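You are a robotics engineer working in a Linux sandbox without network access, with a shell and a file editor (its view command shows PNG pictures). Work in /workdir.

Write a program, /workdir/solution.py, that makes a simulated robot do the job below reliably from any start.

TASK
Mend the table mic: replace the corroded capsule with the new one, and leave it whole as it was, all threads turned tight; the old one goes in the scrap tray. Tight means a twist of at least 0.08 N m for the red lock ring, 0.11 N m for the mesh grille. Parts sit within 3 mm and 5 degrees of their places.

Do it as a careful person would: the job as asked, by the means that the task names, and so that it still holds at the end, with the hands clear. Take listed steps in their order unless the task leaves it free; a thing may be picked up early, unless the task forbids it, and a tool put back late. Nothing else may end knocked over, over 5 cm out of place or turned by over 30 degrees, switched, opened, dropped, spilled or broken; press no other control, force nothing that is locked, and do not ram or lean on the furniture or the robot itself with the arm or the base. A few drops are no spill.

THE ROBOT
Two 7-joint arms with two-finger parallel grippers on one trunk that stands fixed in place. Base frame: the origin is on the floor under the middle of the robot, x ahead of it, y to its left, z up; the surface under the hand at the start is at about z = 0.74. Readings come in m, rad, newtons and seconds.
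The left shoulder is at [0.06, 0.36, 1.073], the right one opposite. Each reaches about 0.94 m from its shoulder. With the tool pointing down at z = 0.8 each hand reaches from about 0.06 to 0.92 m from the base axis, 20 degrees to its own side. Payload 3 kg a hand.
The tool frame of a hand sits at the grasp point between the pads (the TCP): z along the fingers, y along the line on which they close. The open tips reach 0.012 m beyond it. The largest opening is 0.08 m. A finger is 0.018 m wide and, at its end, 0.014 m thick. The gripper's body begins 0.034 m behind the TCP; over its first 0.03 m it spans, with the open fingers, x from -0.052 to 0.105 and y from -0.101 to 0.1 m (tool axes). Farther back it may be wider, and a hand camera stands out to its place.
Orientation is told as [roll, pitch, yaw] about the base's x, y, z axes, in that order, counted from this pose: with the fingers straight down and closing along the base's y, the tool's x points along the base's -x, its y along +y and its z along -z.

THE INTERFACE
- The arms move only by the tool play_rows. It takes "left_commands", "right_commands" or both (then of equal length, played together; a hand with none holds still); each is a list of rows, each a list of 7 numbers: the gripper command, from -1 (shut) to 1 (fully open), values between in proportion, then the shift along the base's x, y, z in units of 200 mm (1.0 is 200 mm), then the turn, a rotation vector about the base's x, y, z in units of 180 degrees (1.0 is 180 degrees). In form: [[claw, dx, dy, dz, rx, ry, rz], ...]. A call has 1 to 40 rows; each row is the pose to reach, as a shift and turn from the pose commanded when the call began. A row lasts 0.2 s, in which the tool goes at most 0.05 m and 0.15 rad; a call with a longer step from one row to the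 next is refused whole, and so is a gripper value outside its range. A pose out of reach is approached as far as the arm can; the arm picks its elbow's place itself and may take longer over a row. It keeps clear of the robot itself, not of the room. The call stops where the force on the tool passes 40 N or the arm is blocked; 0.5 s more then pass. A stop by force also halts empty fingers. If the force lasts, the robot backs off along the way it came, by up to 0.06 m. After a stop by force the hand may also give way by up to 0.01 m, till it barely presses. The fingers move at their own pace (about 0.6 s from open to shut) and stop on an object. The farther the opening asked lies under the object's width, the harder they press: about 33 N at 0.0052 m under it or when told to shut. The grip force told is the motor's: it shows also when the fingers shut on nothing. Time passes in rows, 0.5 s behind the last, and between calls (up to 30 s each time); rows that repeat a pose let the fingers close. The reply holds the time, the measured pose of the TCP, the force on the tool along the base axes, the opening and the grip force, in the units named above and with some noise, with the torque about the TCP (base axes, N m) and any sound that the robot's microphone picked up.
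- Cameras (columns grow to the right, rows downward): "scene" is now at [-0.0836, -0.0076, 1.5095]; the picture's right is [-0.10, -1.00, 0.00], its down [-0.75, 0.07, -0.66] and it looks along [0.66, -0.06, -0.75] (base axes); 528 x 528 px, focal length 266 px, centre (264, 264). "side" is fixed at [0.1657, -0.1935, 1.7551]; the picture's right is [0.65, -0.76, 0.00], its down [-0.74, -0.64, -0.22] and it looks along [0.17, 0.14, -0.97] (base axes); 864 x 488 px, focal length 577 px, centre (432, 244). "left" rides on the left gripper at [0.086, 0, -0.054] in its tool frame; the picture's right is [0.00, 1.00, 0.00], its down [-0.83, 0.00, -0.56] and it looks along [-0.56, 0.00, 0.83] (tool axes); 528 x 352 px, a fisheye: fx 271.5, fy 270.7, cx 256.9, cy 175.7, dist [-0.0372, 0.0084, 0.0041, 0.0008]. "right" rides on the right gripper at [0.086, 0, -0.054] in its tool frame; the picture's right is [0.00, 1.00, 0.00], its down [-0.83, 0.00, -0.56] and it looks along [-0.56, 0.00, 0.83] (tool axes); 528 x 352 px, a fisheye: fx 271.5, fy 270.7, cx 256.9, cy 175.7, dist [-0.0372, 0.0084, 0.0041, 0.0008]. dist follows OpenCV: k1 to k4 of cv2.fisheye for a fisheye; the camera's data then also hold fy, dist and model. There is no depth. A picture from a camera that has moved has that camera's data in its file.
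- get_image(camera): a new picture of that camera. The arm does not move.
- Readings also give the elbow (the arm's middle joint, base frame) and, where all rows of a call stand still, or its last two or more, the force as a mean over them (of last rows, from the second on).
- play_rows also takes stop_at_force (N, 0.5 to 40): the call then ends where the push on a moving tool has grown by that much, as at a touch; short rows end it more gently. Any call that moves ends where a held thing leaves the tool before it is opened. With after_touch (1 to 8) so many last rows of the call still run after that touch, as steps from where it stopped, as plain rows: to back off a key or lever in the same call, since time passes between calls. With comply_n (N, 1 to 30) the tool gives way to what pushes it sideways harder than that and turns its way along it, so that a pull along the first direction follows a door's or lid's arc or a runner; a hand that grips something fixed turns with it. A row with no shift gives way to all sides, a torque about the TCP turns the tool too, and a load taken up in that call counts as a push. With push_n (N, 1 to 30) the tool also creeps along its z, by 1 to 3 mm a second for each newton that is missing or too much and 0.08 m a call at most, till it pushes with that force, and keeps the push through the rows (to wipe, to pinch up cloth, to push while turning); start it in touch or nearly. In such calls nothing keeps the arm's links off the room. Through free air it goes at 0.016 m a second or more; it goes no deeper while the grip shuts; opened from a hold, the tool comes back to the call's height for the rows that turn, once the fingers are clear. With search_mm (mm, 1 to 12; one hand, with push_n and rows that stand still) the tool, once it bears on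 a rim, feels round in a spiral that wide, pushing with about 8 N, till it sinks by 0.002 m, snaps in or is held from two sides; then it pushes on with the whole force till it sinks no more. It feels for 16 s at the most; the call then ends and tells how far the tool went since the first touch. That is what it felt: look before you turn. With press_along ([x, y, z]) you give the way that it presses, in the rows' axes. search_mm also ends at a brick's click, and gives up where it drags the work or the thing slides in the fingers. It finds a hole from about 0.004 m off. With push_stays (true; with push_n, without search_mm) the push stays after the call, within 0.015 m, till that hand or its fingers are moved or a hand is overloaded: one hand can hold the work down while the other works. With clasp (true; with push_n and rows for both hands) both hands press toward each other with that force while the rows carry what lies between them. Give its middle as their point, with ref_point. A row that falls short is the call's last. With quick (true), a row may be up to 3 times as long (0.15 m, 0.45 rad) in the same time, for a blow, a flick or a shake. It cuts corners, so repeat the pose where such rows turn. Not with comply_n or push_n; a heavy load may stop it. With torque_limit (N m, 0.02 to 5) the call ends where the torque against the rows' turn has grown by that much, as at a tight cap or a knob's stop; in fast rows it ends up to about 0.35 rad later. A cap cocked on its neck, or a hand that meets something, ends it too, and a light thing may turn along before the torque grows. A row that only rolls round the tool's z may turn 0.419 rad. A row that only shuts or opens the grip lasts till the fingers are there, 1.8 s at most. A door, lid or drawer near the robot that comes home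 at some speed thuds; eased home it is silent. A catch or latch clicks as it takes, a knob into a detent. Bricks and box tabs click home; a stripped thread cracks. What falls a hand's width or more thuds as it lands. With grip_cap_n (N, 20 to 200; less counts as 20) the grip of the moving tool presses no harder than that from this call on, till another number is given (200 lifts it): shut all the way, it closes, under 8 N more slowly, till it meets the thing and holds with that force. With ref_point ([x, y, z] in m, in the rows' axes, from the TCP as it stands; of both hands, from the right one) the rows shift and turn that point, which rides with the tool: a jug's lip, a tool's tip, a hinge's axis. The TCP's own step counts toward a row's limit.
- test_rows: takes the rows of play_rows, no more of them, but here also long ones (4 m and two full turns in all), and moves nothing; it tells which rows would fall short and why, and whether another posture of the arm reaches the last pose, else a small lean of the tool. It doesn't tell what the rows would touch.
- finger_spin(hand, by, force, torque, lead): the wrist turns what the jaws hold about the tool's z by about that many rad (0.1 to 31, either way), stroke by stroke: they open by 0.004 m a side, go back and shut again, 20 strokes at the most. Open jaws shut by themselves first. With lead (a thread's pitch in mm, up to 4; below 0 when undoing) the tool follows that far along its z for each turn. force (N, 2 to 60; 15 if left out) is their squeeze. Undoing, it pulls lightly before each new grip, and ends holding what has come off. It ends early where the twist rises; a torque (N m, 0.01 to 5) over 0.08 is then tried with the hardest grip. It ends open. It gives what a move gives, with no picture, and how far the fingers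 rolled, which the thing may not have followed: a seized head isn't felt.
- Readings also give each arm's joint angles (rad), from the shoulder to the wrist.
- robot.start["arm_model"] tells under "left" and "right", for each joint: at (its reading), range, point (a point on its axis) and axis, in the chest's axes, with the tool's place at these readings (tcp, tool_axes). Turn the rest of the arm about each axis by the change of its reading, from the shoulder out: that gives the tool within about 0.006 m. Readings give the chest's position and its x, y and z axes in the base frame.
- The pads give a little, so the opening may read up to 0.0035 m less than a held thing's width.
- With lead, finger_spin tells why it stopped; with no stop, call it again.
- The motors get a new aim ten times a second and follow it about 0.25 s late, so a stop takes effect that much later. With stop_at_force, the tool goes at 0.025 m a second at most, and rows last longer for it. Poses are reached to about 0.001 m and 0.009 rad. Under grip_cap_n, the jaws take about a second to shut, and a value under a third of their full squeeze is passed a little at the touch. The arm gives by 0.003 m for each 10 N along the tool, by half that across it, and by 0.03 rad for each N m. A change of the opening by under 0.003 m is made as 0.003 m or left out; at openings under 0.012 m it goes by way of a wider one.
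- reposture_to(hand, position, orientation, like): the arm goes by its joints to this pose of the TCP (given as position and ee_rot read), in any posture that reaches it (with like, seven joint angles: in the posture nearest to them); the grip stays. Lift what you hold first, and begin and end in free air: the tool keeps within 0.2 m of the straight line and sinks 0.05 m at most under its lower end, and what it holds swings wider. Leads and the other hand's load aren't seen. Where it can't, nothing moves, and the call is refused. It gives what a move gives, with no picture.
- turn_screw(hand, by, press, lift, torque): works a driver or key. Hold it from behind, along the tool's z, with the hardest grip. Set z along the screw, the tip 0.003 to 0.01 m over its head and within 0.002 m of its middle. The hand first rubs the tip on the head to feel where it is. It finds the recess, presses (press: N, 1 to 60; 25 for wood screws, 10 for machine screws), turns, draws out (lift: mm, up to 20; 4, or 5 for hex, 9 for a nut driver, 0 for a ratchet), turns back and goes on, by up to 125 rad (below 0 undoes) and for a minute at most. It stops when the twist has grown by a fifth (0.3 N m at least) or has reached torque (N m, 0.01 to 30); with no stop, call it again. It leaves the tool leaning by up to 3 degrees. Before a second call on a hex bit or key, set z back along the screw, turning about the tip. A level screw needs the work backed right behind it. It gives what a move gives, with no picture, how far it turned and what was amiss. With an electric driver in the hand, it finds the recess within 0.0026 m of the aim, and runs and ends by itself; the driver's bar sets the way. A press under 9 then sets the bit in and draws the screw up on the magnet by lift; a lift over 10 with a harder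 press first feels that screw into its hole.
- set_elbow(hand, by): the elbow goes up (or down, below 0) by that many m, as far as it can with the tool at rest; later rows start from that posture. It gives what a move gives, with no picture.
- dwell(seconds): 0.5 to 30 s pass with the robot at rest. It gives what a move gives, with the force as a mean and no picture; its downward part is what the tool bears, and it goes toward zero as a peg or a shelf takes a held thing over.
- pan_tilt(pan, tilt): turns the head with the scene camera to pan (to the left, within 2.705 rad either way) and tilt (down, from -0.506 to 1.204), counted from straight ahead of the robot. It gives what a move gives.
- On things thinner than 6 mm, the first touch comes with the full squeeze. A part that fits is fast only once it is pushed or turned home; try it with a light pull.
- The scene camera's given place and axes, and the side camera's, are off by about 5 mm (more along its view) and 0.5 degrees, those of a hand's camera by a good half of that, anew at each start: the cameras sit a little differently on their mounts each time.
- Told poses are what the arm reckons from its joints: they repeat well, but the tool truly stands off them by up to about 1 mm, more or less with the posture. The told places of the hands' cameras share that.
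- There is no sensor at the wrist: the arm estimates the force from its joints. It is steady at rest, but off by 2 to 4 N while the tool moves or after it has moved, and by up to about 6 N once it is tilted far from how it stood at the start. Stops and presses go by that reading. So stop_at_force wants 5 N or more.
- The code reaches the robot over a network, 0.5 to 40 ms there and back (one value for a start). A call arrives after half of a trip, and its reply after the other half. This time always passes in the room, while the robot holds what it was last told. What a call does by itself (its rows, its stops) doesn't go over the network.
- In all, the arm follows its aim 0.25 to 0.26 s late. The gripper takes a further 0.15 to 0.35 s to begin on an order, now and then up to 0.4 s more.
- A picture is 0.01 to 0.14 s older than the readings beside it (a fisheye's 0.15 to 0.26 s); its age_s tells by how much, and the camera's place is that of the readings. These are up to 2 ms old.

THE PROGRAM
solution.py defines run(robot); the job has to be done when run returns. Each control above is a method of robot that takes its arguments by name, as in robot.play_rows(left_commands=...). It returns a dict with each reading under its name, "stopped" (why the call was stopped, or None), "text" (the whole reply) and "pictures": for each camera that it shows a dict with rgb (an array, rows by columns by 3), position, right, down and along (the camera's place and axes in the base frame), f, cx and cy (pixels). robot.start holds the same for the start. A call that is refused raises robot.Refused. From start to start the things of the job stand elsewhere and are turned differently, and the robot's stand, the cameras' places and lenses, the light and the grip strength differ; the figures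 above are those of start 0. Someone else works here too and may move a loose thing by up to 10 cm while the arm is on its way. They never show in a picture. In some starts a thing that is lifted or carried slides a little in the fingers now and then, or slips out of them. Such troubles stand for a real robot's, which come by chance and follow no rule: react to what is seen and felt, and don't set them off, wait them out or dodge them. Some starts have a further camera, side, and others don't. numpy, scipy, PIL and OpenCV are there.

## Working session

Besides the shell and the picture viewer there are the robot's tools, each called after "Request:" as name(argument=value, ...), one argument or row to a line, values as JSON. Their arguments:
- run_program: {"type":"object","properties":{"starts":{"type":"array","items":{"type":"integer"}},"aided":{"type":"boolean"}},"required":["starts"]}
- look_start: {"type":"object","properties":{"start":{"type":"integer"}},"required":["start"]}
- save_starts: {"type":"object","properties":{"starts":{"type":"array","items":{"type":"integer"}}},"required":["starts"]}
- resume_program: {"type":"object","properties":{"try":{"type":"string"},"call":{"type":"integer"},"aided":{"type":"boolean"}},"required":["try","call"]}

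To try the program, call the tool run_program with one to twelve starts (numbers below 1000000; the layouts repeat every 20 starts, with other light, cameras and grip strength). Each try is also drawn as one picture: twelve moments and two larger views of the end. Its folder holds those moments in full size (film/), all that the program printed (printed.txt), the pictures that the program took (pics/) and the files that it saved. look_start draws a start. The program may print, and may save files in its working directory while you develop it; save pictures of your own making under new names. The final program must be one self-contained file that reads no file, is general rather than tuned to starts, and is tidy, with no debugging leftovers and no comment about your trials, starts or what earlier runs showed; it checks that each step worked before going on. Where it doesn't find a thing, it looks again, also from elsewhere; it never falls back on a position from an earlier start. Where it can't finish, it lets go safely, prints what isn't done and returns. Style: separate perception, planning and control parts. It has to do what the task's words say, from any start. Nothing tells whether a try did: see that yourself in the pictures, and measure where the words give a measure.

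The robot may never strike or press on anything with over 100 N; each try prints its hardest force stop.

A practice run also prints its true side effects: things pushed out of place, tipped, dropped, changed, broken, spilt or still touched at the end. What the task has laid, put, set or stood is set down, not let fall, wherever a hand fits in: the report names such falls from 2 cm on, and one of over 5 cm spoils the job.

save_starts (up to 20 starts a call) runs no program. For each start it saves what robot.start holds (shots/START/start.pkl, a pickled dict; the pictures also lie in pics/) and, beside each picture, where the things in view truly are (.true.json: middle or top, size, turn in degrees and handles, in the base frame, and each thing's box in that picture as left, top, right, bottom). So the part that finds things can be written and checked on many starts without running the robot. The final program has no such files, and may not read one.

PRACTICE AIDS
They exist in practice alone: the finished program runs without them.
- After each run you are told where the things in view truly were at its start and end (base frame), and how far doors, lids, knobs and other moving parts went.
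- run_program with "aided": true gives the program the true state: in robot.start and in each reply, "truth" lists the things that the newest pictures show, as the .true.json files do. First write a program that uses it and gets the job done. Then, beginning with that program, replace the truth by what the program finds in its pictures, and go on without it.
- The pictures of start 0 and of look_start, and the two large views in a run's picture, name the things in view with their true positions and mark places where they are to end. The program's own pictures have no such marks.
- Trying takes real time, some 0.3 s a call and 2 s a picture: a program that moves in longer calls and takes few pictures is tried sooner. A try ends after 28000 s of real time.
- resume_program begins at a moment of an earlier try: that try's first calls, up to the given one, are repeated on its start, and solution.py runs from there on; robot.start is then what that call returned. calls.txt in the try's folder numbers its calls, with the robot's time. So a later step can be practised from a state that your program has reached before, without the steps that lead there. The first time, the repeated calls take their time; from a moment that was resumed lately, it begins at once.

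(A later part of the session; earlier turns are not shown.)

Request:
run_program(
  starts=[204,205,206,212,213,214,215,216,217,218,219,226],
  aided=true,
)

```text
start 204: the program ran to its end; ended at 695 s after 414 calls; force stops 0; side effects: none; picture: runs/034_start204/film.png
truly, at the start (base frame, m): new capsule middle [0.605, -0.251, 0.76], turned -135.0 degrees; mesh grille middle [0.47, -0.145, 0.868], turned -90.0 degrees; scrap tray top [0.625, 0.185, 0.753], turned -90.0 degrees; table mic middle [0.47, -0.145, 0.8], turned -90.0 degrees; scrap tray middle [0.625, 0.185, 0.76], turned -90.0 degrees; microphone leaflet middle [0.825, -0.025, 0.873], turned -90.0 degrees; blue project board middle [0.53, -0.025, 0.75], turned -90.0 degrees
truly, at the end (base frame, m): new capsule middle [0.471, -0.145, 0.86], turned -67.0 degrees; mesh grille middle [0.471, -0.145, 0.868], turned -36.0 degrees; corroded capsule middle [0.627, 0.186, 0.771], turned -90.0 degrees; scrap tray top [0.625, 0.185, 0.753], turned -90.0 degrees
Setback: the new capsule had to be moved for a better grip
The ring is tight at 0.27 N m.
The grille is tight at 0.24 N m.
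The mic is mended.

start 205: the program ran to its end; ended at 686 s after 424 calls; force stops 0; side effects: none; picture: runs/034_start205/film.png
truly, at the start (base frame, m): new capsule middle [0.483, -0.285, 0.76], turned 126.0 degrees; mesh grille middle [0.42, -0.145, 0.868], turned -90.0 degrees; scrap tray top [0.575, 0.185, 0.753], turned -90.0 degrees; scrap tray middle [0.575, 0.185, 0.76], turned -90.0 degrees; microphone leaflet middle [0.775, -0.025, 0.873], turned -90.0 degrees; blue project board middle [0.48, -0.025, 0.75], turned -90.0 degrees; table mic middle [0.42, -0.145, 0.8], turned -90.0 degrees
truly, at the end (base frame, m): new capsule middle [0.422, -0.143, 0.86], turned -64.0 degrees; mesh grille middle [0.422, -0.143, 0.868], turned -44.0 degrees; corroded capsule middle [0.572, 0.184, 0.771], turned -90.0 degrees; scrap tray top [0.575, 0.185, 0.753], turned -90.0 degrees; teal band t-shirt middle [0.727, 0.569, 0.776], its own corners (two of the hem, then the upper outer ends) [[0.723, 0.648, 0.745], [0.731, 0.576, 0.745], [0.629, 0.52, 0.745], [0.804, 0.624, 0.745]], the middle of its top edge [0.704, 0.485, 0.749], 21% lying open; shirt basket middle [0.718, 0.572, 0.785], turned 180.0 degrees
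Setback: the ring slipped out of the fingers
The ring is tight at 0.55 N m.
The grille is tight at 0.38 N m.
The mic is mended.

start 206: the program ran to its end; ended at 766 s after 462 calls; force stops 0; side effects: none; picture: runs/034_start206/film.png
truly, at the start (base frame, m): new capsule middle [0.659, -0.284, 0.76], turned -43.0 degrees; mesh grille middle [0.52, -0.195, 0.868], turned -90.0 degrees; scrap tray top [0.675, 0.135, 0.753], turned -90.0 degrees; scrap tray middle [0.675, 0.135, 0.76], turned -90.0 degrees; blue project board middle [0.58, -0.075, 0.75], turned -90.0 degrees; microphone leaflet middle [0.875, -0.075, 0.873], turned -90.0 degrees; table mic middle [0.52, -0.195, 0.8], turned -90.0 degrees
truly, at the end (base frame, m): new capsule middle [0.519, -0.194, 0.86], turned -49.0 degrees; mesh grille middle [0.519, -0.194, 0.868], turned -38.0 degrees; corroded capsule middle [0.663, 0.132, 0.771], turned -112.0 degrees; scrap tray top [0.675, 0.135, 0.753], turned -90.0 degrees
Setback: the old capsule slipped out of the fingers
Setback: the new capsule had to be moved for a better grip
The ring is tight at 0.34 N m.
The grille is tight at 0.29 N m.
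The mic is mended.

start 212: the program ran to its end; ended at 630 s after 383 calls; force stops 0; side effects: none; picture: runs/034_start212/film.png
truly, at the start (base frame, m): new capsule middle [0.555, -0.191, 0.76], turned 144.0 degrees; mesh grille middle [0.47, -0.045, 0.868], turned -90.0 degrees; scrap tray top [0.625, 0.285, 0.753], turned -90.0 degrees; scrap tray middle [0.625, 0.285, 0.76], turned -90.0 degrees; microphone leaflet middle [0.825, 0.075, 0.873], turned -90.0 degrees; blue project board middle [0.53, 0.075, 0.75], turned -90.0 degrees; table mic middle [0.47, -0.045, 0.8], turned -90.0 degrees
truly, at the end (base frame, m): new capsule middle [0.469, -0.044, 0.86], turned -37.0 degrees; mesh grille middle [0.469, -0.044, 0.868], turned -44.0 degrees; corroded capsule middle [0.623, 0.282, 0.771], turned -87.0 degrees; scrap tray top [0.625, 0.285, 0.753], turned -90.0 degrees
The ring is tight at 0.35 N m.
The grille is tight at 0.52 N m.
The mic is mended.

start 213: the program ran to its end; ended at 656 s after 402 calls; force stops 0; side effects: none; picture: runs/034_start213/film.png
truly, at the start (base frame, m): new capsule middle [0.454, -0.144, 0.76], turned -109.0 degrees; mesh grille middle [0.32, 0.005, 0.868], turned -90.0 degrees; scrap tray top [0.475, 0.335, 0.753], turned -90.0 degrees; scrap tray middle [0.475, 0.335, 0.76], turned -90.0 degrees; microphone leaflet middle [0.675, 0.125, 0.873], turned -90.0 degrees; table mic middle [0.32, 0.005, 0.8], turned -90.0 degrees; blue project board middle [0.38, 0.125, 0.75], turned -90.0 degrees
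truly, at the end (base frame, m): new capsule middle [0.322, 0.002, 0.86], turned 50.0 degrees; mesh grille middle [0.322, 0.002, 0.868], turned -37.0 degrees; corroded capsule middle [0.472, 0.336, 0.771], turned -88.0 degrees; scrap tray top [0.475, 0.334, 0.753], turned -90.0 degrees; scrap tray middle [0.475, 0.334, 0.76], turned -90.0 degrees; cooler power button middle [0.589, -0.613, 0.76], slid to -0.0 (shut 0.0, open 0.001); cooler speed button middle [0.618, -0.582, 0.76], slid to -0.0 (shut 0.0, open 0.001); cooler cool button middle [0.648, -0.55, 0.76], slid to -0.0 (shut 0.0, open 0.001); cooler swing button middle [0.677, -0.519, 0.76], slid to -0.0 (shut 0.0, open 0.001); teal band t-shirt middle [0.628, 0.719, 0.776], its own corners (two of the hem, then the upper outer ends) [[0.623, 0.798, 0.745], [0.631, 0.726, 0.745], [0.529, 0.669, 0.745], [0.704, 0.773, 0.745]], the middle of its top edge [0.605, 0.635, 0.749], 21% lying open; shirt basket middle [0.618, 0.722, 0.785], turned 180.0 degrees
truly, parts that move: cooler power button slides from 0 (shut) to 1 (open) mm: -0 at the start, -0 to -0 on the way, -0 at the end; cooler speed button slides from 0 (shut) to 1 (open) mm: -0 at the start, -0 to -0 on the way, -0 at the end; cooler cool button slides from 0 (shut) to 1 (open) mm: -0 at the start, -0 to -0 on the way, -0 at the end; cooler swing button slides from 0 (shut) to 1 (open) mm: -0 at the start, -0 to -0 on the way, -0 at the end; seventh cooler louvre turns from 0 (shut) to 35 (open) degrees: 0 at the start, 0 to 0 on the way, 0 at the end; sixth cooler louvre turns from 0 (shut) to 35 (open) degrees: 0 at the start, 0 to 0 on the way, 0 at the end
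The ring is tight at 0.31 N m.
The grille is tight at 0.52 N m.
The mic is mended.

start 214: the program ran to its end; ended at 697 s after 424 calls; force stops 0; side effects: none; picture: runs/034_start214/film.png
truly, at the start (base frame, m): new capsule middle [0.495, -0.368, 0.751], turned -154.0 degrees; mesh grille middle [0.32, -0.145, 0.868], turned -90.0 degrees; scrap tray top [0.475, 0.185, 0.753], turned -90.0 degrees; blue project board middle [0.38, -0.025, 0.75], turned -90.0 degrees; table mic middle [0.32, -0.145, 0.8], turned -90.0 degrees; scrap tray middle [0.475, 0.185, 0.76], turned -90.0 degrees; microphone leaflet middle [0.675, -0.025, 0.873], turned -90.0 degrees
truly, at the end (base frame, m): new capsule middle [0.32, -0.146, 0.86], turned -22.0 degrees; mesh grille middle [0.32, -0.146, 0.868], turned -25.0 degrees; corroded capsule middle [0.478, 0.186, 0.771], turned -90.0 degrees; scrap tray top [0.475, 0.185, 0.753], turned -90.0 degrees; teal band t-shirt middle [0.627, 0.569, 0.776], its own corners (two of the hem, then the upper outer ends) [[0.623, 0.648, 0.745], [0.631, 0.576, 0.745], [0.529, 0.52, 0.745], [0.704, 0.624, 0.745]], the middle of its top edge [0.604, 0.485, 0.749], 21% lying open; shirt basket middle [0.618, 0.572, 0.785], turned 180.0 degrees; cooler cool button middle [0.648, -0.7, 0.76], slid to -0.0 (shut 0.0, open 0.001); cooler speed button middle [0.618, -0.731, 0.76], slid to -0.0 (shut 0.0, open 0.001); cooler swing button middle [0.677, -0.669, 0.76], slid to -0.0 (shut 0.0, open 0.001)
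truly, parts that move: cooler cool button slides from 0 (shut) to 1 (open) mm: -0 at the start, -0 to -0 on the way, -0 at the end; cooler speed button slides from 0 (shut) to 1 (open) mm: -0 at the start, -0 to -0 on the way, -0 at the end; cooler swing button slides from 0 (shut) to 1 (open) mm: -0 at the start, -0 to -0 on the way, -0 at the end; cooler power button slides from 0 (shut) to 1 (open) mm: -0 at the start, -0 to -0 on the way, -0 at the end; seventh cooler louvre turns from 0 (shut) to 35 (open) degrees: 0 at the start, 0 to 0 on the way, 0 at the end; sixth cooler louvre turns from 0 (shut) to 35 (open) degrees: 0 at the start, 0 to 0 on the way, 0 at the end; fifth cooler louvre turns from 0 (shut) to 35 (open) degrees: 0 at the start, 0 to 0 on the way, 0 at the end; fourth cooler louvre turns from 0 (shut) to 35 (open) degrees: 0 at the start, 0 to 0 on the way, 0 at the end
The ring is tight at 0.43 N m.
The grille is tight at 0.46 N m.
The mic is mended.

start 215: the program ran to its end; ended at 735 s after 450 calls; force stops 0; side effects: none; picture: runs/034_start215/film.png
truly, at the start (base frame, m): new capsule middle [0.482, -0.12, 0.76], turned 161.0 degrees; mesh grille middle [0.32, -0.045, 0.868], turned -90.0 degrees; scrap tray top [0.475, 0.285, 0.753], turned -90.0 degrees; scrap tray middle [0.475, 0.285, 0.76], turned -90.0 degrees; microphone leaflet middle [0.675, 0.075, 0.873], turned -90.0 degrees; blue project board middle [0.38, 0.075, 0.75], turned -90.0 degrees; table mic middle [0.32, -0.045, 0.8], turned -90.0 degrees
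truly, at the end (base frame, m): new capsule middle [0.32, -0.044, 0.86], turned -53.0 degrees; mesh grille middle [0.32, -0.044, 0.868], turned -17.0 degrees; corroded capsule middle [0.469, 0.283, 0.771], turned -90.0 degrees; scrap tray top [0.475, 0.285, 0.753], turned -90.0 degrees; cooler power button middle [0.589, -0.663, 0.76], slid to -0.0 (shut 0.0, open 0.001); cooler speed button middle [0.618, -0.632, 0.76], slid to -0.0 (shut 0.0, open 0.001); scrap tray middle [0.475, 0.285, 0.76], turned -90.0 degrees; teal band t-shirt middle [0.628, 0.669, 0.776], its own corners (two of the hem, then the upper outer ends) [[0.623, 0.748, 0.745], [0.631, 0.676, 0.745], [0.529, 0.619, 0.745], [0.704, 0.723, 0.745]], the middle of its top edge [0.605, 0.585, 0.749], 21% lying open; cooler cool button middle [0.648, -0.6, 0.76], slid to -0.0 (shut 0.0, open 0.001); shirt basket middle [0.618, 0.672, 0.785], turned 180.0 degrees; cooler swing button middle [0.677, -0.569, 0.76], slid to -0.0 (shut 0.0, open 0.001)
truly, parts that move: cooler power button slides from 0 (shut) to 1 (open) mm: -0 at the start, -0 to -0 on the way, -0 at the end; cooler speed button slides from 0 (shut) to 1 (open) mm: -0 at the start, -0 to -0 on the way, -0 at the end; cooler cool button slides from 0 (shut) to 1 (open) mm: -0 at the start, -0 to -0 on the way, -0 at the end; cooler swing button slides from 0 (shut) to 1 (open) mm: -0 at the start, -0 to -0 on the way, -0 at the end
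The ring is tight at 0.35 N m.
Setback: the grille slipped out of the fingers
The grille is tight at 0.16 N m.
The mic is mended.

start 216: the program ran to its end; ended at 649 s after 391 calls; force stops 0; side effects: none; picture: runs/034_start216/film.png
truly, at the start (base frame, m): new capsule middle [0.476, -0.202, 0.76], turned 177.0 degrees; mesh grille middle [0.37, -0.095, 0.868], turned -90.0 degrees; scrap tray top [0.525, 0.235, 0.753], turned -90.0 degrees; microphone leaflet middle [0.725, 0.025, 0.873], turned -90.0 degrees; scrap tray middle [0.525, 0.235, 0.76], turned -90.0 degrees; blue project board middle [0.43, 0.025, 0.75], turned -90.0 degrees; table mic middle [0.37, -0.095, 0.8], turned -90.0 degrees
truly, at the end (base frame, m): new capsule middle [0.37, -0.096, 0.86], turned 32.0 degrees; mesh grille middle [0.37, -0.096, 0.868], turned -32.0 degrees; corroded capsule middle [0.527, 0.232, 0.771], turned -89.0 degrees; scrap tray top [0.525, 0.235, 0.753], turned -90.0 degrees; teal band t-shirt middle [0.677, 0.619, 0.776], its own corners (two of the hem, then the upper outer ends) [[0.673, 0.698, 0.745], [0.681, 0.626, 0.745], [0.579, 0.57, 0.745], [0.754, 0.674, 0.745]], the middle of its top edge [0.654, 0.535, 0.749], 21% lying open; shirt basket middle [0.668, 0.622, 0.785], turned 180.0 degrees; scrap tray middle [0.525, 0.235, 0.76], turned -90.0 degrees; cooler power button middle [0.639, -0.713, 0.76], slid to -0.0 (shut 0.0, open 0.001); cooler speed button middle [0.668, -0.681, 0.76], slid to -0.0 (shut 0.0, open 0.001)
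truly, parts that move: cooler speed button slides from 0 (shut) to 1 (open) mm: -0 at the start, -0 to -0 on the way, -0 at the end; cooler power button slides from 0 (shut) to 1 (open) mm: -0 at the start, -0 to -0 on the way, -0 at the end
The ring is tight at 0.39 N m.
The grille is tight at 0.39 N m.
The mic is mended.

start 217: the program ran to its end; ended at 746 s after 458 calls; force stops 0; side effects: none; picture: runs/034_start217/film.png
truly, at the start (base frame, m): new capsule middle [0.534, -0.183, 0.76], turned -90.0 degrees; mesh grille middle [0.37, -0.095, 0.868], turned -90.0 degrees; scrap tray top [0.525, 0.235, 0.753], turned -90.0 degrees; microphone leaflet middle [0.725, 0.025, 0.873], turned -90.0 degrees; scrap tray middle [0.525, 0.235, 0.76], turned -90.0 degrees; table mic middle [0.37, -0.095, 0.8], turned -90.0 degrees; blue project board middle [0.43, 0.025, 0.75], turned -90.0 degrees
truly, at the end (base frame, m): new capsule middle [0.37, -0.096, 0.86], turned 70.0 degrees; mesh grille middle [0.37, -0.096, 0.868], turned -141.0 degrees; corroded capsule middle [0.525, 0.236, 0.771], turned -89.0 degrees; scrap tray top [0.525, 0.234, 0.753], turned -90.0 degrees; teal band t-shirt middle [0.678, 0.619, 0.776], its own corners (two of the hem, then the upper outer ends) [[0.673, 0.698, 0.745], [0.681, 0.626, 0.745], [0.579, 0.569, 0.745], [0.754, 0.673, 0.745]], the middle of its top edge [0.654, 0.535, 0.749], 21% lying open; shirt basket middle [0.668, 0.622, 0.785], turned 180.0 degrees; cooler power button middle [0.639, -0.713, 0.76], slid to -0.0 (shut 0.0, open 0.001); scrap tray middle [0.525, 0.234, 0.76], turned -90.0 degrees; cooler speed button middle [0.668, -0.682, 0.76], slid to -0.0 (shut 0.0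, open 0.001)
truly, parts that move: cooler power button slides from 0 (shut) to 1 (open) mm: -0 at the start, -0 to -0 on the way, -0 at the end; cooler speed button slides from 0 (shut) to 1 (open) mm: -0 at the start, -0 to -0 on the way, -0 at the end
Setback: the grille slipped out of the fingers
Setback: the new capsule slipped out of the fingers
The ring is tight at 0.38 N m.
The grille is tight at 0.50 N m.
The mic is mended.

start 218: the program ran to its end; ended at 684 s after 415 calls; force stops 0; side effects: none; picture: runs/034_start218/film.png
truly, at the start (base frame, m): new capsule middle [0.413, -0.186, 0.76], turned -12.0 degrees; mesh grille middle [0.32, -0.045, 0.868], turned -90.0 degrees; scrap tray top [0.475, 0.285, 0.753], turned -90.0 degrees; microphone leaflet middle [0.675, 0.075, 0.873], turned -90.0 degrees; scrap tray middle [0.475, 0.285, 0.76], turned -90.0 degrees; blue project board middle [0.38, 0.075, 0.75], turned -90.0 degrees
truly, at the end (base frame, m): new capsule middle [0.321, -0.044, 0.86], turned -39.0 degrees; mesh grille middle [0.321, -0.044, 0.868], turned -31.0 degrees; corroded capsule middle [0.473, 0.286, 0.771], turned -90.0 degrees; scrap tray top [0.475, 0.285, 0.753], turned -90.0 degrees; cooler power button middle [0.589, -0.663, 0.76], slid to -0.0 (shut 0.0, open 0.001); cooler speed button middle [0.618, -0.632, 0.76], slid to -0.0 (shut 0.0, open 0.001); teal band t-shirt middle [0.628, 0.669, 0.776], its own corners (two of the hem, then the upper outer ends) [[0.623, 0.748, 0.745], [0.631, 0.676, 0.745], [0.529, 0.619, 0.745], [0.704, 0.723, 0.745]], the middle of its top edge [0.605, 0.585, 0.749], 21% lying open; scrap tray middle [0.475, 0.285, 0.76], turned -90.0 degrees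; shirt basket middle [0.618, 0.672, 0.785], turned 180.0 degrees; cooler cool button middle [0.648, -0.6, 0.76], slid to -0.0 (shut 0.0, open 0.001); cooler swing button middle [0.677, -0.569, 0.76], slid to -0.0 (shut 0.0, open 0.001)
truly, parts that move: cooler power button slides from 0 (shut) to 1 (open) mm: -0 at the start, -0 to -0 on the way, -0 at the end; cooler speed button slides from 0 (shut) to 1 (open) mm: -0 at the start, -0 to -0 on the way, -0 at the end; cooler cool button slides from 0 (shut) to 1 (open) mm: -0 at the start, -0 to -0 on the way, -0 at the end; cooler swing button slides from 0 (shut) to 1 (open) mm: -0 at the start, -0 to -0 on the way, -0 at the end; seventh cooler louvre turns from 0 (shut) to 35 (open) degrees: 0 at the start, 0 to 0 on the way, 0 at the end
Setback: the ring is no longer as it was
The ring is tight at 0.26 N m.
The grille is tight at 0.46 N m.
The mic is mended.

start 219: the program ran to its end; ended at 691 s after 419 calls; force stops 0; side effects: none; picture: runs/034_start219/film.png
truly, at the start (base frame, m): new capsule middle [0.483, -0.136, 0.76], turned -142.0 degrees; mesh grille middle [0.37, 0.005, 0.868], turned -90.0 degrees; scrap tray top [0.525, 0.335, 0.753], turned -90.0 degrees; microphone leaflet middle [0.725, 0.125, 0.873], turned -90.0 degrees; scrap tray middle [0.525, 0.335, 0.76], turned -90.0 degrees; table mic middle [0.37, 0.005, 0.8], turned -90.0 degrees
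truly, at the end (base frame, m): new capsule middle [0.371, 0.007, 0.86], turned 31.0 degrees; mesh grille middle [0.371, 0.007, 0.868], turned -57.0 degrees; corroded capsule middle [0.532, 0.334, 0.771], turned -90.0 degrees; scrap tray top [0.525, 0.335, 0.753], turned -90.0 degrees; scrap tray middle [0.525, 0.335, 0.76], turned -90.0 degrees; cooler power button middle [0.639, -0.613, 0.76], slid to -0.0 (shut 0.0, open 0.001); cooler speed button middle [0.668, -0.582, 0.76], slid to -0.0 (shut 0.0, open 0.001); cooler cool button middle [0.698, -0.55, 0.76], slid to -0.0 (shut 0.0, open 0.001)
truly, parts that move: cooler speed button slides from 0 (shut) to 1 (open) mm: -0 at the start, -0 to -0 on the way, -0 at the end; cooler cool button slides from 0 (shut) to 1 (open) mm: -0 at the start, -0 to -0 on the way, -0 at the end; cooler power button slides from 0 (shut) to 1 (open) mm: -0 at the start, -0 to -0 on the way, -0 at the end; seventh cooler louvre turns from 0 (shut) to 35 (open) degrees: 0 at the start, 0 to 0 on the way, 0 at the end
Setback: the ring is no longer as it was
The ring is tight at 0.50 N m.
The grille is tight at 0.40 N m.
The mic is mended.

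start 226: the program ran to its end; ended at 678 s after 414 calls; force stops 0; side effects: none; picture: runs/034_start226/film.png
truly, at the start (base frame, m): new capsule middle [0.659, -0.284, 0.76], turned -43.0 degrees; mesh grille middle [0.52, -0.195, 0.868], turned -90.0 degrees; scrap tray top [0.675, 0.135, 0.753], turned -90.0 degrees; scrap tray middle [0.675, 0.135, 0.76], turned -90.0 degrees; microphone leaflet middle [0.875, -0.075, 0.873], turned -90.0 degrees; blue project board middle [0.58, -0.075, 0.75], turned -90.0 degrees; table mic middle [0.52, -0.195, 0.8], turned -90.0 degrees
truly, at the end (base frame, m): new capsule middle [0.522, -0.197, 0.86], turned -51.0 degrees; mesh grille middle [0.522, -0.197, 0.868], turned -38.0 degrees; corroded capsule middle [0.671, 0.137, 0.771], turned -90.0 degrees; scrap tray top [0.675, 0.135, 0.753], turned -90.0 degrees
Setback: the new capsule had to be moved for a better grip
The ring is tight at 0.30 N m.
The grille is tight at 0.26 N m.
The mic is mended.
```

```bash
cd /workdir && ls && wc -l src/*.py && cat build.py && grep -n "twist" runs/034_start215/log.txt | head -40
```

```text
build.py
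dev
pics
runs
shots
solution.py
src
src_bak1
src_bak2
src_bak3
src_bak4
src_bak5
start0
   133 src/a_base.py
   342 src/b_shapes.py
   192 src/c_percept.py
   299 src/c_qfind.py
   295 src/c_rplan.py
    22 src/collect1.py
   207 src/d_control.py
   653 src/e_job.py
    90 src/z_dev.py
  2233 total
#!/usr/bin/env python3
"""build.py [dev|final] [extra.py]"""
import sys,os,re
mode=sys.argv[1]
files=sorted(f for f in os.listdir('/workdir/src') if f[1]=='_' and f[0]<'y' and f.endswith('.py'))
src=''.join(open('/workdir/src/'+f).read() for f in files)
if mode=='dev':
    src+=open('/workdir/src/z_dev.py').read()
    for e in sys.argv[2:]: src+='\n'+open(e).read()
else:
    src=''.join(l for l in src.splitlines(True) if not l.lstrip().startswith(('NOTE(','DRAW(')))
    for i,l in enumerate(src.splitlines()):
        if len(l)>120: print('long line',i+1,len(l),l[:60])
compile(src,'solution.py','exec')
open('/workdir/solution.py','w').write(src); print(mode,len(src.splitlines()),'lines')
356:twist 2.977 0.090
360:twist 2.991 0.140
364:twist 3.005 0.170
368:twist 3.019 0.350
573:twist 2.908 -0.040
578:twist 2.936 0.020
584:twist 2.977 0.160
588:twist 2.991 0.160
592:twist 3.005 0.160
```

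```bash
cd /workdir && cat src/a_base.py src/b_shapes.py
```

```text
"""Mend the table mic: swap its corroded capsule for the new one and close it up again."""
import contextlib
import itertools
import re
from collections import namedtuple

import cv2
import numpy as np
from scipy.spatial.transform import Rotation

# ======================================================================================
# Geometry
# ======================================================================================

MM = 0.001
DEG = np.pi / 180
TURN = 2 * np.pi
UP = np.array([0.0, 0.0, 1.0])
FINGERS_DOWN = np.diag([-1.0, 1.0, -1.0])


class Setback(Exception):
    """A step did not work out; it may be tried again."""


class NoWay(Setback):
    """None of the plans for a step is within reach."""


class Lost(Setback):
    """A part is not where it was last known to be."""

    def __init__(self, body, message):
        super().__init__(message)
        self.body = body


def unit(v):
    return v / np.maximum(np.linalg.norm(v, axis=-1, keepdims=True), 1e-12)


def rotation(vector):
    return Rotation.from_rotvec(vector).as_matrix()


def level(heading):
    return np.array([np.cos(heading), np.sin(heading), 0.0])


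def heading_of(v):
    return np.arctan2(v[1], v[0])


def angle_between(a, b):
    return np.arctan2(np.linalg.norm(np.cross(a, b)), a @ b)


def swing(a, b):
    """The shortest rotation that takes direction a to direction b."""
    return rotation(unit(np.cross(a, b)) * angle_between(a, b))


def apart(p, q):
    """Distance in the horizontal plane."""
    return np.linalg.norm((np.asarray(p) - q)[..., :2], axis=-1)


def cheapest(rated):
    """The items of (cost, item) pairs, from the cheapest on."""
    return [item for _, item in sorted(rated, key=lambda pair: pair[0])]


class Pose:
    """A hand's pose: the TCP, an unwrapped yaw, and a lean in the yawed frame.

    The hand camera faces the way of the yaw; a positive pitch lifts the camera's side.
    """

    def __init__(self, position, yaw, pitch=0.0, roll=0.0):
        self.position = np.array(position, float)
        self.angles = np.array([yaw, pitch, roll], float)
        self.yaw = yaw
        self.axes = rotation(UP * yaw) @ rotation([roll, pitch, 0.0]) @ FINGERS_DOWN

    @staticmethod
    def of(position, axes, near_yaw):
        turned = axes @ FINGERS_DOWN
        _, _, z, w = Rotation.from_matrix(turned).as_quat()
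        yaw = 2 * np.arctan2(z, w)
        yaw += TURN * np.round((near_yaw - yaw) / TURN)
        roll, pitch, _ = Rotation.from_matrix(rotation(-UP * yaw) @ turned).as_rotvec()
        return Pose(position, yaw, pitch, roll)

    def shifted(self, by):
        return Pose(self.position + by, *self.angles)

    def at_height(self, z):
        return self.shifted(UP * (z - self.position[2]))

    def yawed(self, yaw):
        return Pose(self.position, yaw, *self.angles[1:])

    def toward(self, other, share):
        return Pose(self.position + share * (other.position - self.position),
                    *(self.angles + share * (other.angles - self.angles)))

    def is_near(self, other, distance, angle):
        return (np.linalg.norm(other.position - self.position) < distance
                and np.abs(other.angles - self.angles).max() < angle)

    def to_base(self, points):
        return self.position + points @ self.axes.T

    def to_tool(self, points):
        return (points - self.position) @ self.axes


def between(poses, step, turn):
    """Poses that lead from the first through the others, no farther apart than a step and a turn."""
    path = []
    for start, end in zip(poses, poses[1:]):
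        count = int(np.ceil(max(np.linalg.norm(end.position - start.position) / step,
                                np.linalg.norm(end.angles - start.angles) / turn, 1e-6)))
        path += [start.toward(end, (i + 1) / count) for i in range(count)]
    return path


def carrying(held, base, yaw):
    """The pose in which a part, given in the tool frame, stands upright with its bottom at base."""
    roll, pitch, _ = Rotation.from_matrix(swing(FINGERS_DOWN @ held.axis, UP)).as_rotvec()
    return Pose(base - Pose(base, yaw, pitch, roll).axes @ held.base, yaw, pitch, roll)


# ======================================================================================
# The things and the hand
# ======================================================================================

class Shape:
    """A solid of revolution.

    Its section runs from the axis out along the bottom, up, and back to the axis. Each
    corner is (radius, height, whether it shows as an edge, colour from there on), in mm.
    """

    CELL = 0.1 * MM

    def __init__(self, *corners):
        self.section = np.array([c[:2] for c in corners]) * MM
        self.creases = [c[2] for c in corners]
        self.colours = [c[3] for c in corners]
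        self.radius, self.height = self.section.max(0)
        run = np.diff(self.section, axis=0)
        self.lengths = np.linalg.norm(run, axis=1)
        self.normals = unit(run[:, ::-1] * [1, -1])
        cells = np.round(self.section / self.CELL).astype(np.int32) + [0, 1]
        filled = cv2.fillPoly(np.zeros(cells.max(0)[::-1] + 2, np.uint8), [cells], 1)
        self.filled = cv2.erode(filled, np.ones((5, 5))) > 0
        circles = [a + (b - a) * share for a, b, length in zip(self.section, self.section[1:], self.lengths)
                   for share in np.arange(0, 1, 9 * MM / length)]
        self.cloud = np.array([r * level(angle) + UP * h for r, h in circles
                               for angle in np.arange(0, TURN, TURN / max(8, min(24, int(r / MM))))])

    def holds(self, radius, height):
        row = np.clip(np.round(height / self.CELL).astype(int) + 1, 0, self.filled.shape[0] - 1)
        return self.filled[row, np.minimum(np.round(radius / self.CELL).astype(int), self.filled.shape[1] - 1)]


def capsule_shape(colour):
    return Shape((0, 0, 0, "dark"), (6.1, 0, 1, "dark"), (6.1, 9.3, 0, colour), (11.3, 9.3, 1, colour),
                 (11.3, 12.5, 1, colour), (8.3, 12.5, 0, colour), (8.3, 35, 1, None), (0, 35, 0, None))


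SHAPES = {
    "mic": Shape((0, 0, 0, None), (55, 0, 1, "dark"), (55, 7.5, 0, "dark"), (19.2, 13, 0, None), (21.9, 35, 0, None),
                 (21.9, 71.7, 1, "gold"), (21.9, 76.1, 1, None), (21.9, 84.8, 1, None), (18.5, 84.8, 0, "gold"),
                 (18.5, 93.7, 1, "gold"), (11.5, 93.7, 0, "gold"), (11.5, 103.5, 1, "gold"), (7.5, 103.5, 1, None),
                 (7.5, 93, 0, None), (0, 93, 0, None)),
    "grille": Shape((0, 56, 0, None), (19, 56, 0, None), (19, 0, 0, None), (22, 0, 1, None), (22, 13, 1, None),
                    (21.5, 13.1, 0, "grey"), (21.5, 56.3, 1, "grey"), (22.2, 57.5, 0, "grey"), (22.2, 58.4, 0, "grey"),
                    (19, 62.6, 0, "grey"), (14, 65.8, 0, "grey"), (7, 67.9, 0, "grey"), (0, 68.5, 0, None)),
    "foam": Shape((0, 21, 0, None), (9, 21, 0, None), (9, 0, 1, "gold"), (16.5, 0, 1, "gold"),
                  (16.5, 25.6, 0, "gold"), (13.1, 30.2, 0, "gold"), (0, 30.2, 0, None)),
    "ring": Shape((8.7, 10, 0, None), (12, 10, 0, None), (12, 0, 1, "red"), (16.3, 0, 1, "red"),
                  (16.3, 13.3, 1, "red"), (8.7, 13.3, 1, None), (8.7, 10, 0, None)),
    "new capsule": capsule_shape("gold"),
    "old capsule": capsule_shape("olive"),
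    "nest": Shape((7, 0, 0, None), (16.5, 0, 1, "wood"), (16.5, 10, 1, "wood"), (7, 10, 1, None), (7, 0, 0, None)),
}

Part = namedtuple("Part", [
    "colour",  # what it is looked for by
    "seat",  # the height of its bottom over the mic's foot when it is home
    "play",  # how much higher it rests before it is screwed or pressed home
    "entry",  # the height of its bottom at which the close fit begins
    "free",  # the fingers stay above this height of it
    "width",  # where it is held
    "slope",  # of its axis when it lies on its side
    "squash",  # for a soft part, how far it is squeezed; the fingers shut all the way on the others
])
PARTS = {
    "grille": Part("grey", 84.7 * MM, 3 * MM, 94 * MM, 36 * MM, 43 * MM, 0, None),
    "foam": Part("gold", 109.3 * MM, 0, 129 * MM, 8 * MM, 32.5 * MM, 0, 2.5 * MM),
    "ring": Part("red", 96 * MM, 3 * MM, 119 * MM, 2 * MM, 31.5 * MM, 0, None),
    "old capsule": Part("olive", 94.1 * MM, 1.3 * MM, 103.4 * MM, 14.5 * MM, 16.4 * MM, -7.6 * DEG, None),
    "new capsule": Part("gold", 94.1 * MM, 1.3 * MM, 103.4 * MM, 14.5 * MM, 16.4 * MM, -7.6 * DEG, None),
}
CLEAR_MATCH = {"grille": 0.17, "foam": 0.4, "ring": 0.28, "old capsule": 0.2, "new capsule": 0.16, "nest": 0.3}
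THREADED, THREAD_TURNS, THREAD_PITCH = ("grille", "ring"), 3, 1 * MM
ASSEMBLY = ["new capsule", "ring", "foam", "grille"]


def sticks(name, rise):
    """Whether a part that rests so far over its seat has not slid down as far as it should."""
    return rise > PARTS[name].play + 2.5 * MM


class Body:
    """A thing in its place: the middle of its bottom and the direction of its axis."""

    def __init__(self, name, base, axis=UP):
        self.name, self.shape = name, SHAPES[name]
        self.base, self.axis = np.array(base, float), unit(np.array(axis, float))

    @property
    def middle(self):
        return self.point(self.shape.height / 2)

    @property
    def stands(self):
        return abs(self.axis[2]) > 0.5

    @property
    def is_upside_down(self):
        return self.axis[2] < -0.5

    @property
    def lowest(self):
        radius, height = self.shape.section.T
        return self.base[2] + (height * self.axis[2] - radius * np.hypot(*self.axis[:2])).min()

    def point(self, height):
        return self.base + self.axis * height

    def rests_like(self, other):
        """Whether this is in about the same place as another and the same way up."""
        return apart(self.middle, other.middle) < 20 * MM and abs(self.axis[2] - other.axis[2]) < 0.5

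    def moved(self, shift, turn=(0, 0, 0)):
        axis = rotation(turn) @ self.axis
        return Body(self.name, self.middle + shift - axis * self.shape.height / 2, axis)

    def in_tool(self, pose):
        return Body(self.name, pose.to_tool(self.base), self.axis @ pose.axes)

    def in_base(self, pose):
        return Body(self.name, pose.to_base(self.base), pose.axes @ self.axis)

    def cloud(self):
        return self.base + self.shape.cloud @ swing(UP, self.axis + 1e-9).T

    def distance(self, points):
        """From the points to the cylinder that encloses this body."""
        radius, height = self.polar(points)
        half = self.shape.height / 2
        return np.hypot(np.maximum(radius - self.shape.radius, 0), np.maximum(np.abs(height - half) - half, 0))

    def polar(self, points):
        offset = points - self.base
        height = offset @ self.axis
        return np.sqrt(np.maximum((offset * offset).sum(-1) - height ** 2, 0)), height

    def hides(self, points, eye):
        """Which of the points lie behind this body, seen from the eye."""
        rays = unit(eye - points)
        span = np.hypot(self.shape.radius, self.shape.height / 2)
        nearest = ((self.middle - points) * rays).sum(1)
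        hidden = np.linalg.norm(points + rays * nearest[:, None] - self.middle, axis=1) < span
        hidden &= nearest > -span
        steps = np.maximum(nearest[hidden] - span, 1.5 * MM)[:, None] + np.arange(0, 2 * span, 1.2 * MM)
        march = points[hidden, None] + rays[hidden, None] * steps[..., None]
        hidden[hidden] = self.shape.holds(*self.polar(march)).any(1)
        return hidden

    def _frame(self, eye):
        offset = eye - self.base
        front = unit(offset - self.axis * (offset @ self.axis) + 1e-9 * np.array([1.0, 2.0, 3.0]))
        return front, np.cross(self.axis, front), offset @ front, offset @ self.axis

    def outline(self, eye, spacing):
        """Points and tangents on the creases and the silhouette, seen from the eye."""
        shape, (front, side, eye_out, eye_up) = self.shape, self._frame(eye)
        points, tangents = [], []

        def facing(segment, angle):
            (r, h), (nr, nh) = shape.section[segment], shape.normals[segment]
            return nr * (eye_out * np.cos(angle) - r) + nh * (eye_up - h) > 0

        for i, ((r, h), (nr, nh)) in enumerate(zip(shape.section, shape.normals)):
            if i and r:
                angle = np.linspace(0, TURN, int(max(12, TURN * r / spacing)), endpoint=False)
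                before, after = facing(i - 1, angle), facing(i, angle)
                angle = angle[before | after if shape.creases[i] else before != after][:, None]
                points.append(self.point(h) + r * (np.cos(angle) * front + np.sin(angle) * side))
                tangents.append(np.cos(angle) * side - np.sin(angle) * front)
            cosine = (r - nh * (eye_up - h) / nr) / eye_out if nr > 0.1 else 2
            count = int(shape.lengths[i] / spacing + 0.5)
            if abs(cosine) < 1 and count:
                run = shape.section[i + 1] - shape.section[i]
                along = shape.section[i] + run * (np.arange(count)[:, None] + 0.5) / count
                for sine in np.sqrt(1 - cosine ** 2) * np.array([1, -1]):
                    frame = np.array([cosine * front + sine * side, self.axis])
                    points.append(self.base + along @ frame)
                    tangents.append(np.tile(unit(run @ frame), (count, 1)))
        return np.vstack(points), np.vstack(tangents)

    def skin(self, eye, spacing):
        """Points on the coloured faces that are turned to the eye, and their colours."""
        shape, (front, side, _, _) = self.shape, self._frame(eye)
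        points, colours = [], []
        for i, colour in enumerate(shape.colours[:-1]):
            count = int(shape.lengths[i] / spacing + 0.7) if colour else 0
            for share in (np.arange(count) + 0.5) / max(count, 1):
                r, h = shape.section[i] + share * (shape.section[i + 1] - shape.section[i])
                angle = np.linspace(0, TURN, int(TURN * r / spacing) + 1, endpoint=False)[:, None]
                out = np.cos(angle) * front + np.sin(angle) * side
                ring = self.point(h) + r * out
                normal = shape.normals[i, 0] * out + shape.normals[i, 1] * self.axis
                points.append(ring[(unit(eye - ring) * normal).sum(1) > 0.3])
                colours += [colour] * len(points[-1])
        return np.vstack(points), np.array(colours)


class Hand:
    """A gripper in its place, as boxes in the tool frame."""

    CAMERA = np.array([86.0, 0.0, -54.0]) * MM
    GAZE = unit(np.array([-0.56, 0.0, 0.83]))
    TIP, HALF_FINGER, WIDEST = 12 * MM, 9 * MM, 80 * MM
    BODY = np.array([[(-52, -101, -66), (105, 101, -34)], [(-56, -56, -280), (56, 56, -66)]]) * MM
    CORNERS = np.array(list(itertools.product((0, 1), repeat=3)))

    def __init__(self, pose, opening):
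        self.pose, self.opening = pose, opening

    def fingers(self):
        half = self.opening / 2 / MM
        boxes = [[(-9, half, -12), (9, half + 14, 12)], [(-9, half + 4, -36), (9, half + 26, -8)]]
        return np.array(boxes + [np.sort(np.array(box) * [1, -1, 1], axis=0) for box in boxes]) * MM

    def boxes(self):
        return np.concatenate([self.fingers(), self.BODY])

    def corners(self):
        """The corners of each box, in the base frame."""
        boxes = self.boxes()
        return self.pose.to_base(boxes[:, :1] + self.CORNERS * (boxes[:, 1:] - boxes[:, :1]))

    def cloud(self):
        points = []
        for low, high in self.boxes():
            ticks = [np.linspace(a, b, int((b - a) / 0.025) + 2) for a, b in zip(low, high)]
            points.append(np.stack(np.meshgrid(*ticks), -1).reshape(-1, 3))
        return self.pose.to_base(np.vstack(points))

    def distances(self, points):
        """From each box to the nearest of the points."""
        local, boxes = self.pose.to_tool(points), self.boxes()
        gaps = np.maximum(np.maximum(boxes[:, :1] - local, local - boxes[:, 1:]), 0)
        return np.sqrt((gaps * gaps).sum(-1).min(-1))

    @staticmethod
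    def extent(axes, direction):
        """How far the fingertips reach from the TCP in a direction."""
        return Hand.TIP * max(axes[:, 2] @ direction, 0) + Hand.HALF_FINGER * abs(axes[:, 0] @ direction)

    @staticmethod
    def looking_at(target, distance, yaw, pitch):
        """The pose in which the camera has the target in the middle of its picture."""
        return Pose(target - Pose(target, yaw, pitch).axes @ (Hand.CAMERA + Hand.GAZE * distance), yaw, pitch)

    def hides(self, points, eye):
        """Which of the points lie behind the fingers or the palm, seen from the eye."""
        start, end = self.pose.to_tool(points), self.pose.to_tool(eye)
        run = end - start + 1e-12
        hidden = np.zeros(len(points), bool)
        palm = np.array([(-38, -104, -130), (40, 104, -33)]) * MM
        for low, high in [*self.fingers(), palm]:
            a, b = (low - 1.5 * MM - start) / run, (high + 1.5 * MM - start) / run
            enter, leave = np.minimum(a, b).max(1), np.maximum(a, b).min(1)
            hidden |= (enter < leave) & (leave > 0) & (enter < 1)
        return hidden


class Slab:
    """A level rectangle: its middle, the heading of its short sides, and its half sizes."""

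    def __init__(self, centre, heading, half):
        self.centre, self.heading, self.half = np.array(centre, float), heading, np.array(half)
        self.axes = rotation(UP * heading)[:, :2]

    def local(self, points):
        return (points - self.centre) @ self.axes

    def margin(self, points):
        """How far inside the edge points are; negative outside."""
        return (self.half - np.abs(self.local(points))).min(-1)

    def grid(self, step, margin):
        x, y = (np.linspace(-h, h, int(2 * h / step) + 1) for h in self.half - margin)
        return self.centre + np.array(list(itertools.product(x, y))) @ self.axes.T


class Bench:
    """What is known of the table top."""

    BOARD_THICKNESS = 9 * MM
    TRAY_HALF, TRAY_RIM, TRAY_FLOOR = np.array([40, 50]) * MM, 22 * MM, 4 * MM

    def __init__(self, board):
        self.board, self.tray, self.mic = board, None, None
        self.mounted = ["old capsule", "ring", "foam", "grille"]
        self.loose = {}

    def ground(self, points, doubt=0.0):
        """The height of what things at these points rest on; within the doubt, the higher one."""
        height = self.board.centre[2] - self.BOARD_THICKNESS * (self.board.margin(points) < -doubt)
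        if self.tray:
            height = height + self.TRAY_FLOOR * (self.tray.margin(points) > -doubt)
        if self.mic is not None:
            height = height + np.interp(apart(points, self.mic) - doubt / 4, *SHAPES["mic"].section[3:1:-1].T, right=0)
        return height

    def before_leaflet(self, points):
        """How far points are before, over or beside the slanted leaflet that stands behind the board."""
        height, local = points[..., 2] - self.board.centre[2], self.board.local(points)
        ahead = self.board.half[0] + 0.035 + 0.5 * height - local[..., 0]
        return np.max([0.9 * ahead, height - 0.27, np.abs(local[..., 1]) - 0.22], axis=0)

    def is_in_tray(self, name):
        return name in self.loose and self.tray.margin(self.loose[name].middle) > 8 * MM

    def takes(self, name):
        """Whether the next place on the mic is this part's."""
        if not self.mounted:
            return name.endswith("capsule")
        return [name] == ASSEMBLY[len(self.mounted):][:1]

    def seated(self, name, raised=0.0):
        return Body(name, self.mic + UP * (PARTS[name].seat + raised))

    def stack(self, mic=None):
        """The mic and what shows of the parts on it."""
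        mic = self.mic if mic is None else mic
        names = ["grille"] if "grille" in self.mounted else self.mounted
        return [Body("mic", mic)] + [Body(name, mic + UP * PARTS[name].seat) for name in names]

    def top(self):
        """The height of the mic with what is on it."""
        return max(body.point(body.shape.height)[2] for body in self.stack(self.board.centre))

    def hover_place(self):
        """Where the bottom of a part waits over the mic."""
        return np.r_[self.mic[:2], self.top() + 12 * MM]

    def tray_cloud(self):
        points = self.tray.grid(3 * MM, 0) if self.tray else np.zeros((0, 3))
        if self.tray:
            points = points[self.tray.margin(points) < 7 * MM][::2]
            points[:, 2] = self.board.centre[2] + self.TRAY_RIM
        return points

    def bodies(self, but=None):
        return ([] if self.mic is None else self.stack()) + [b for b in self.loose.values() if b.name != but]
```

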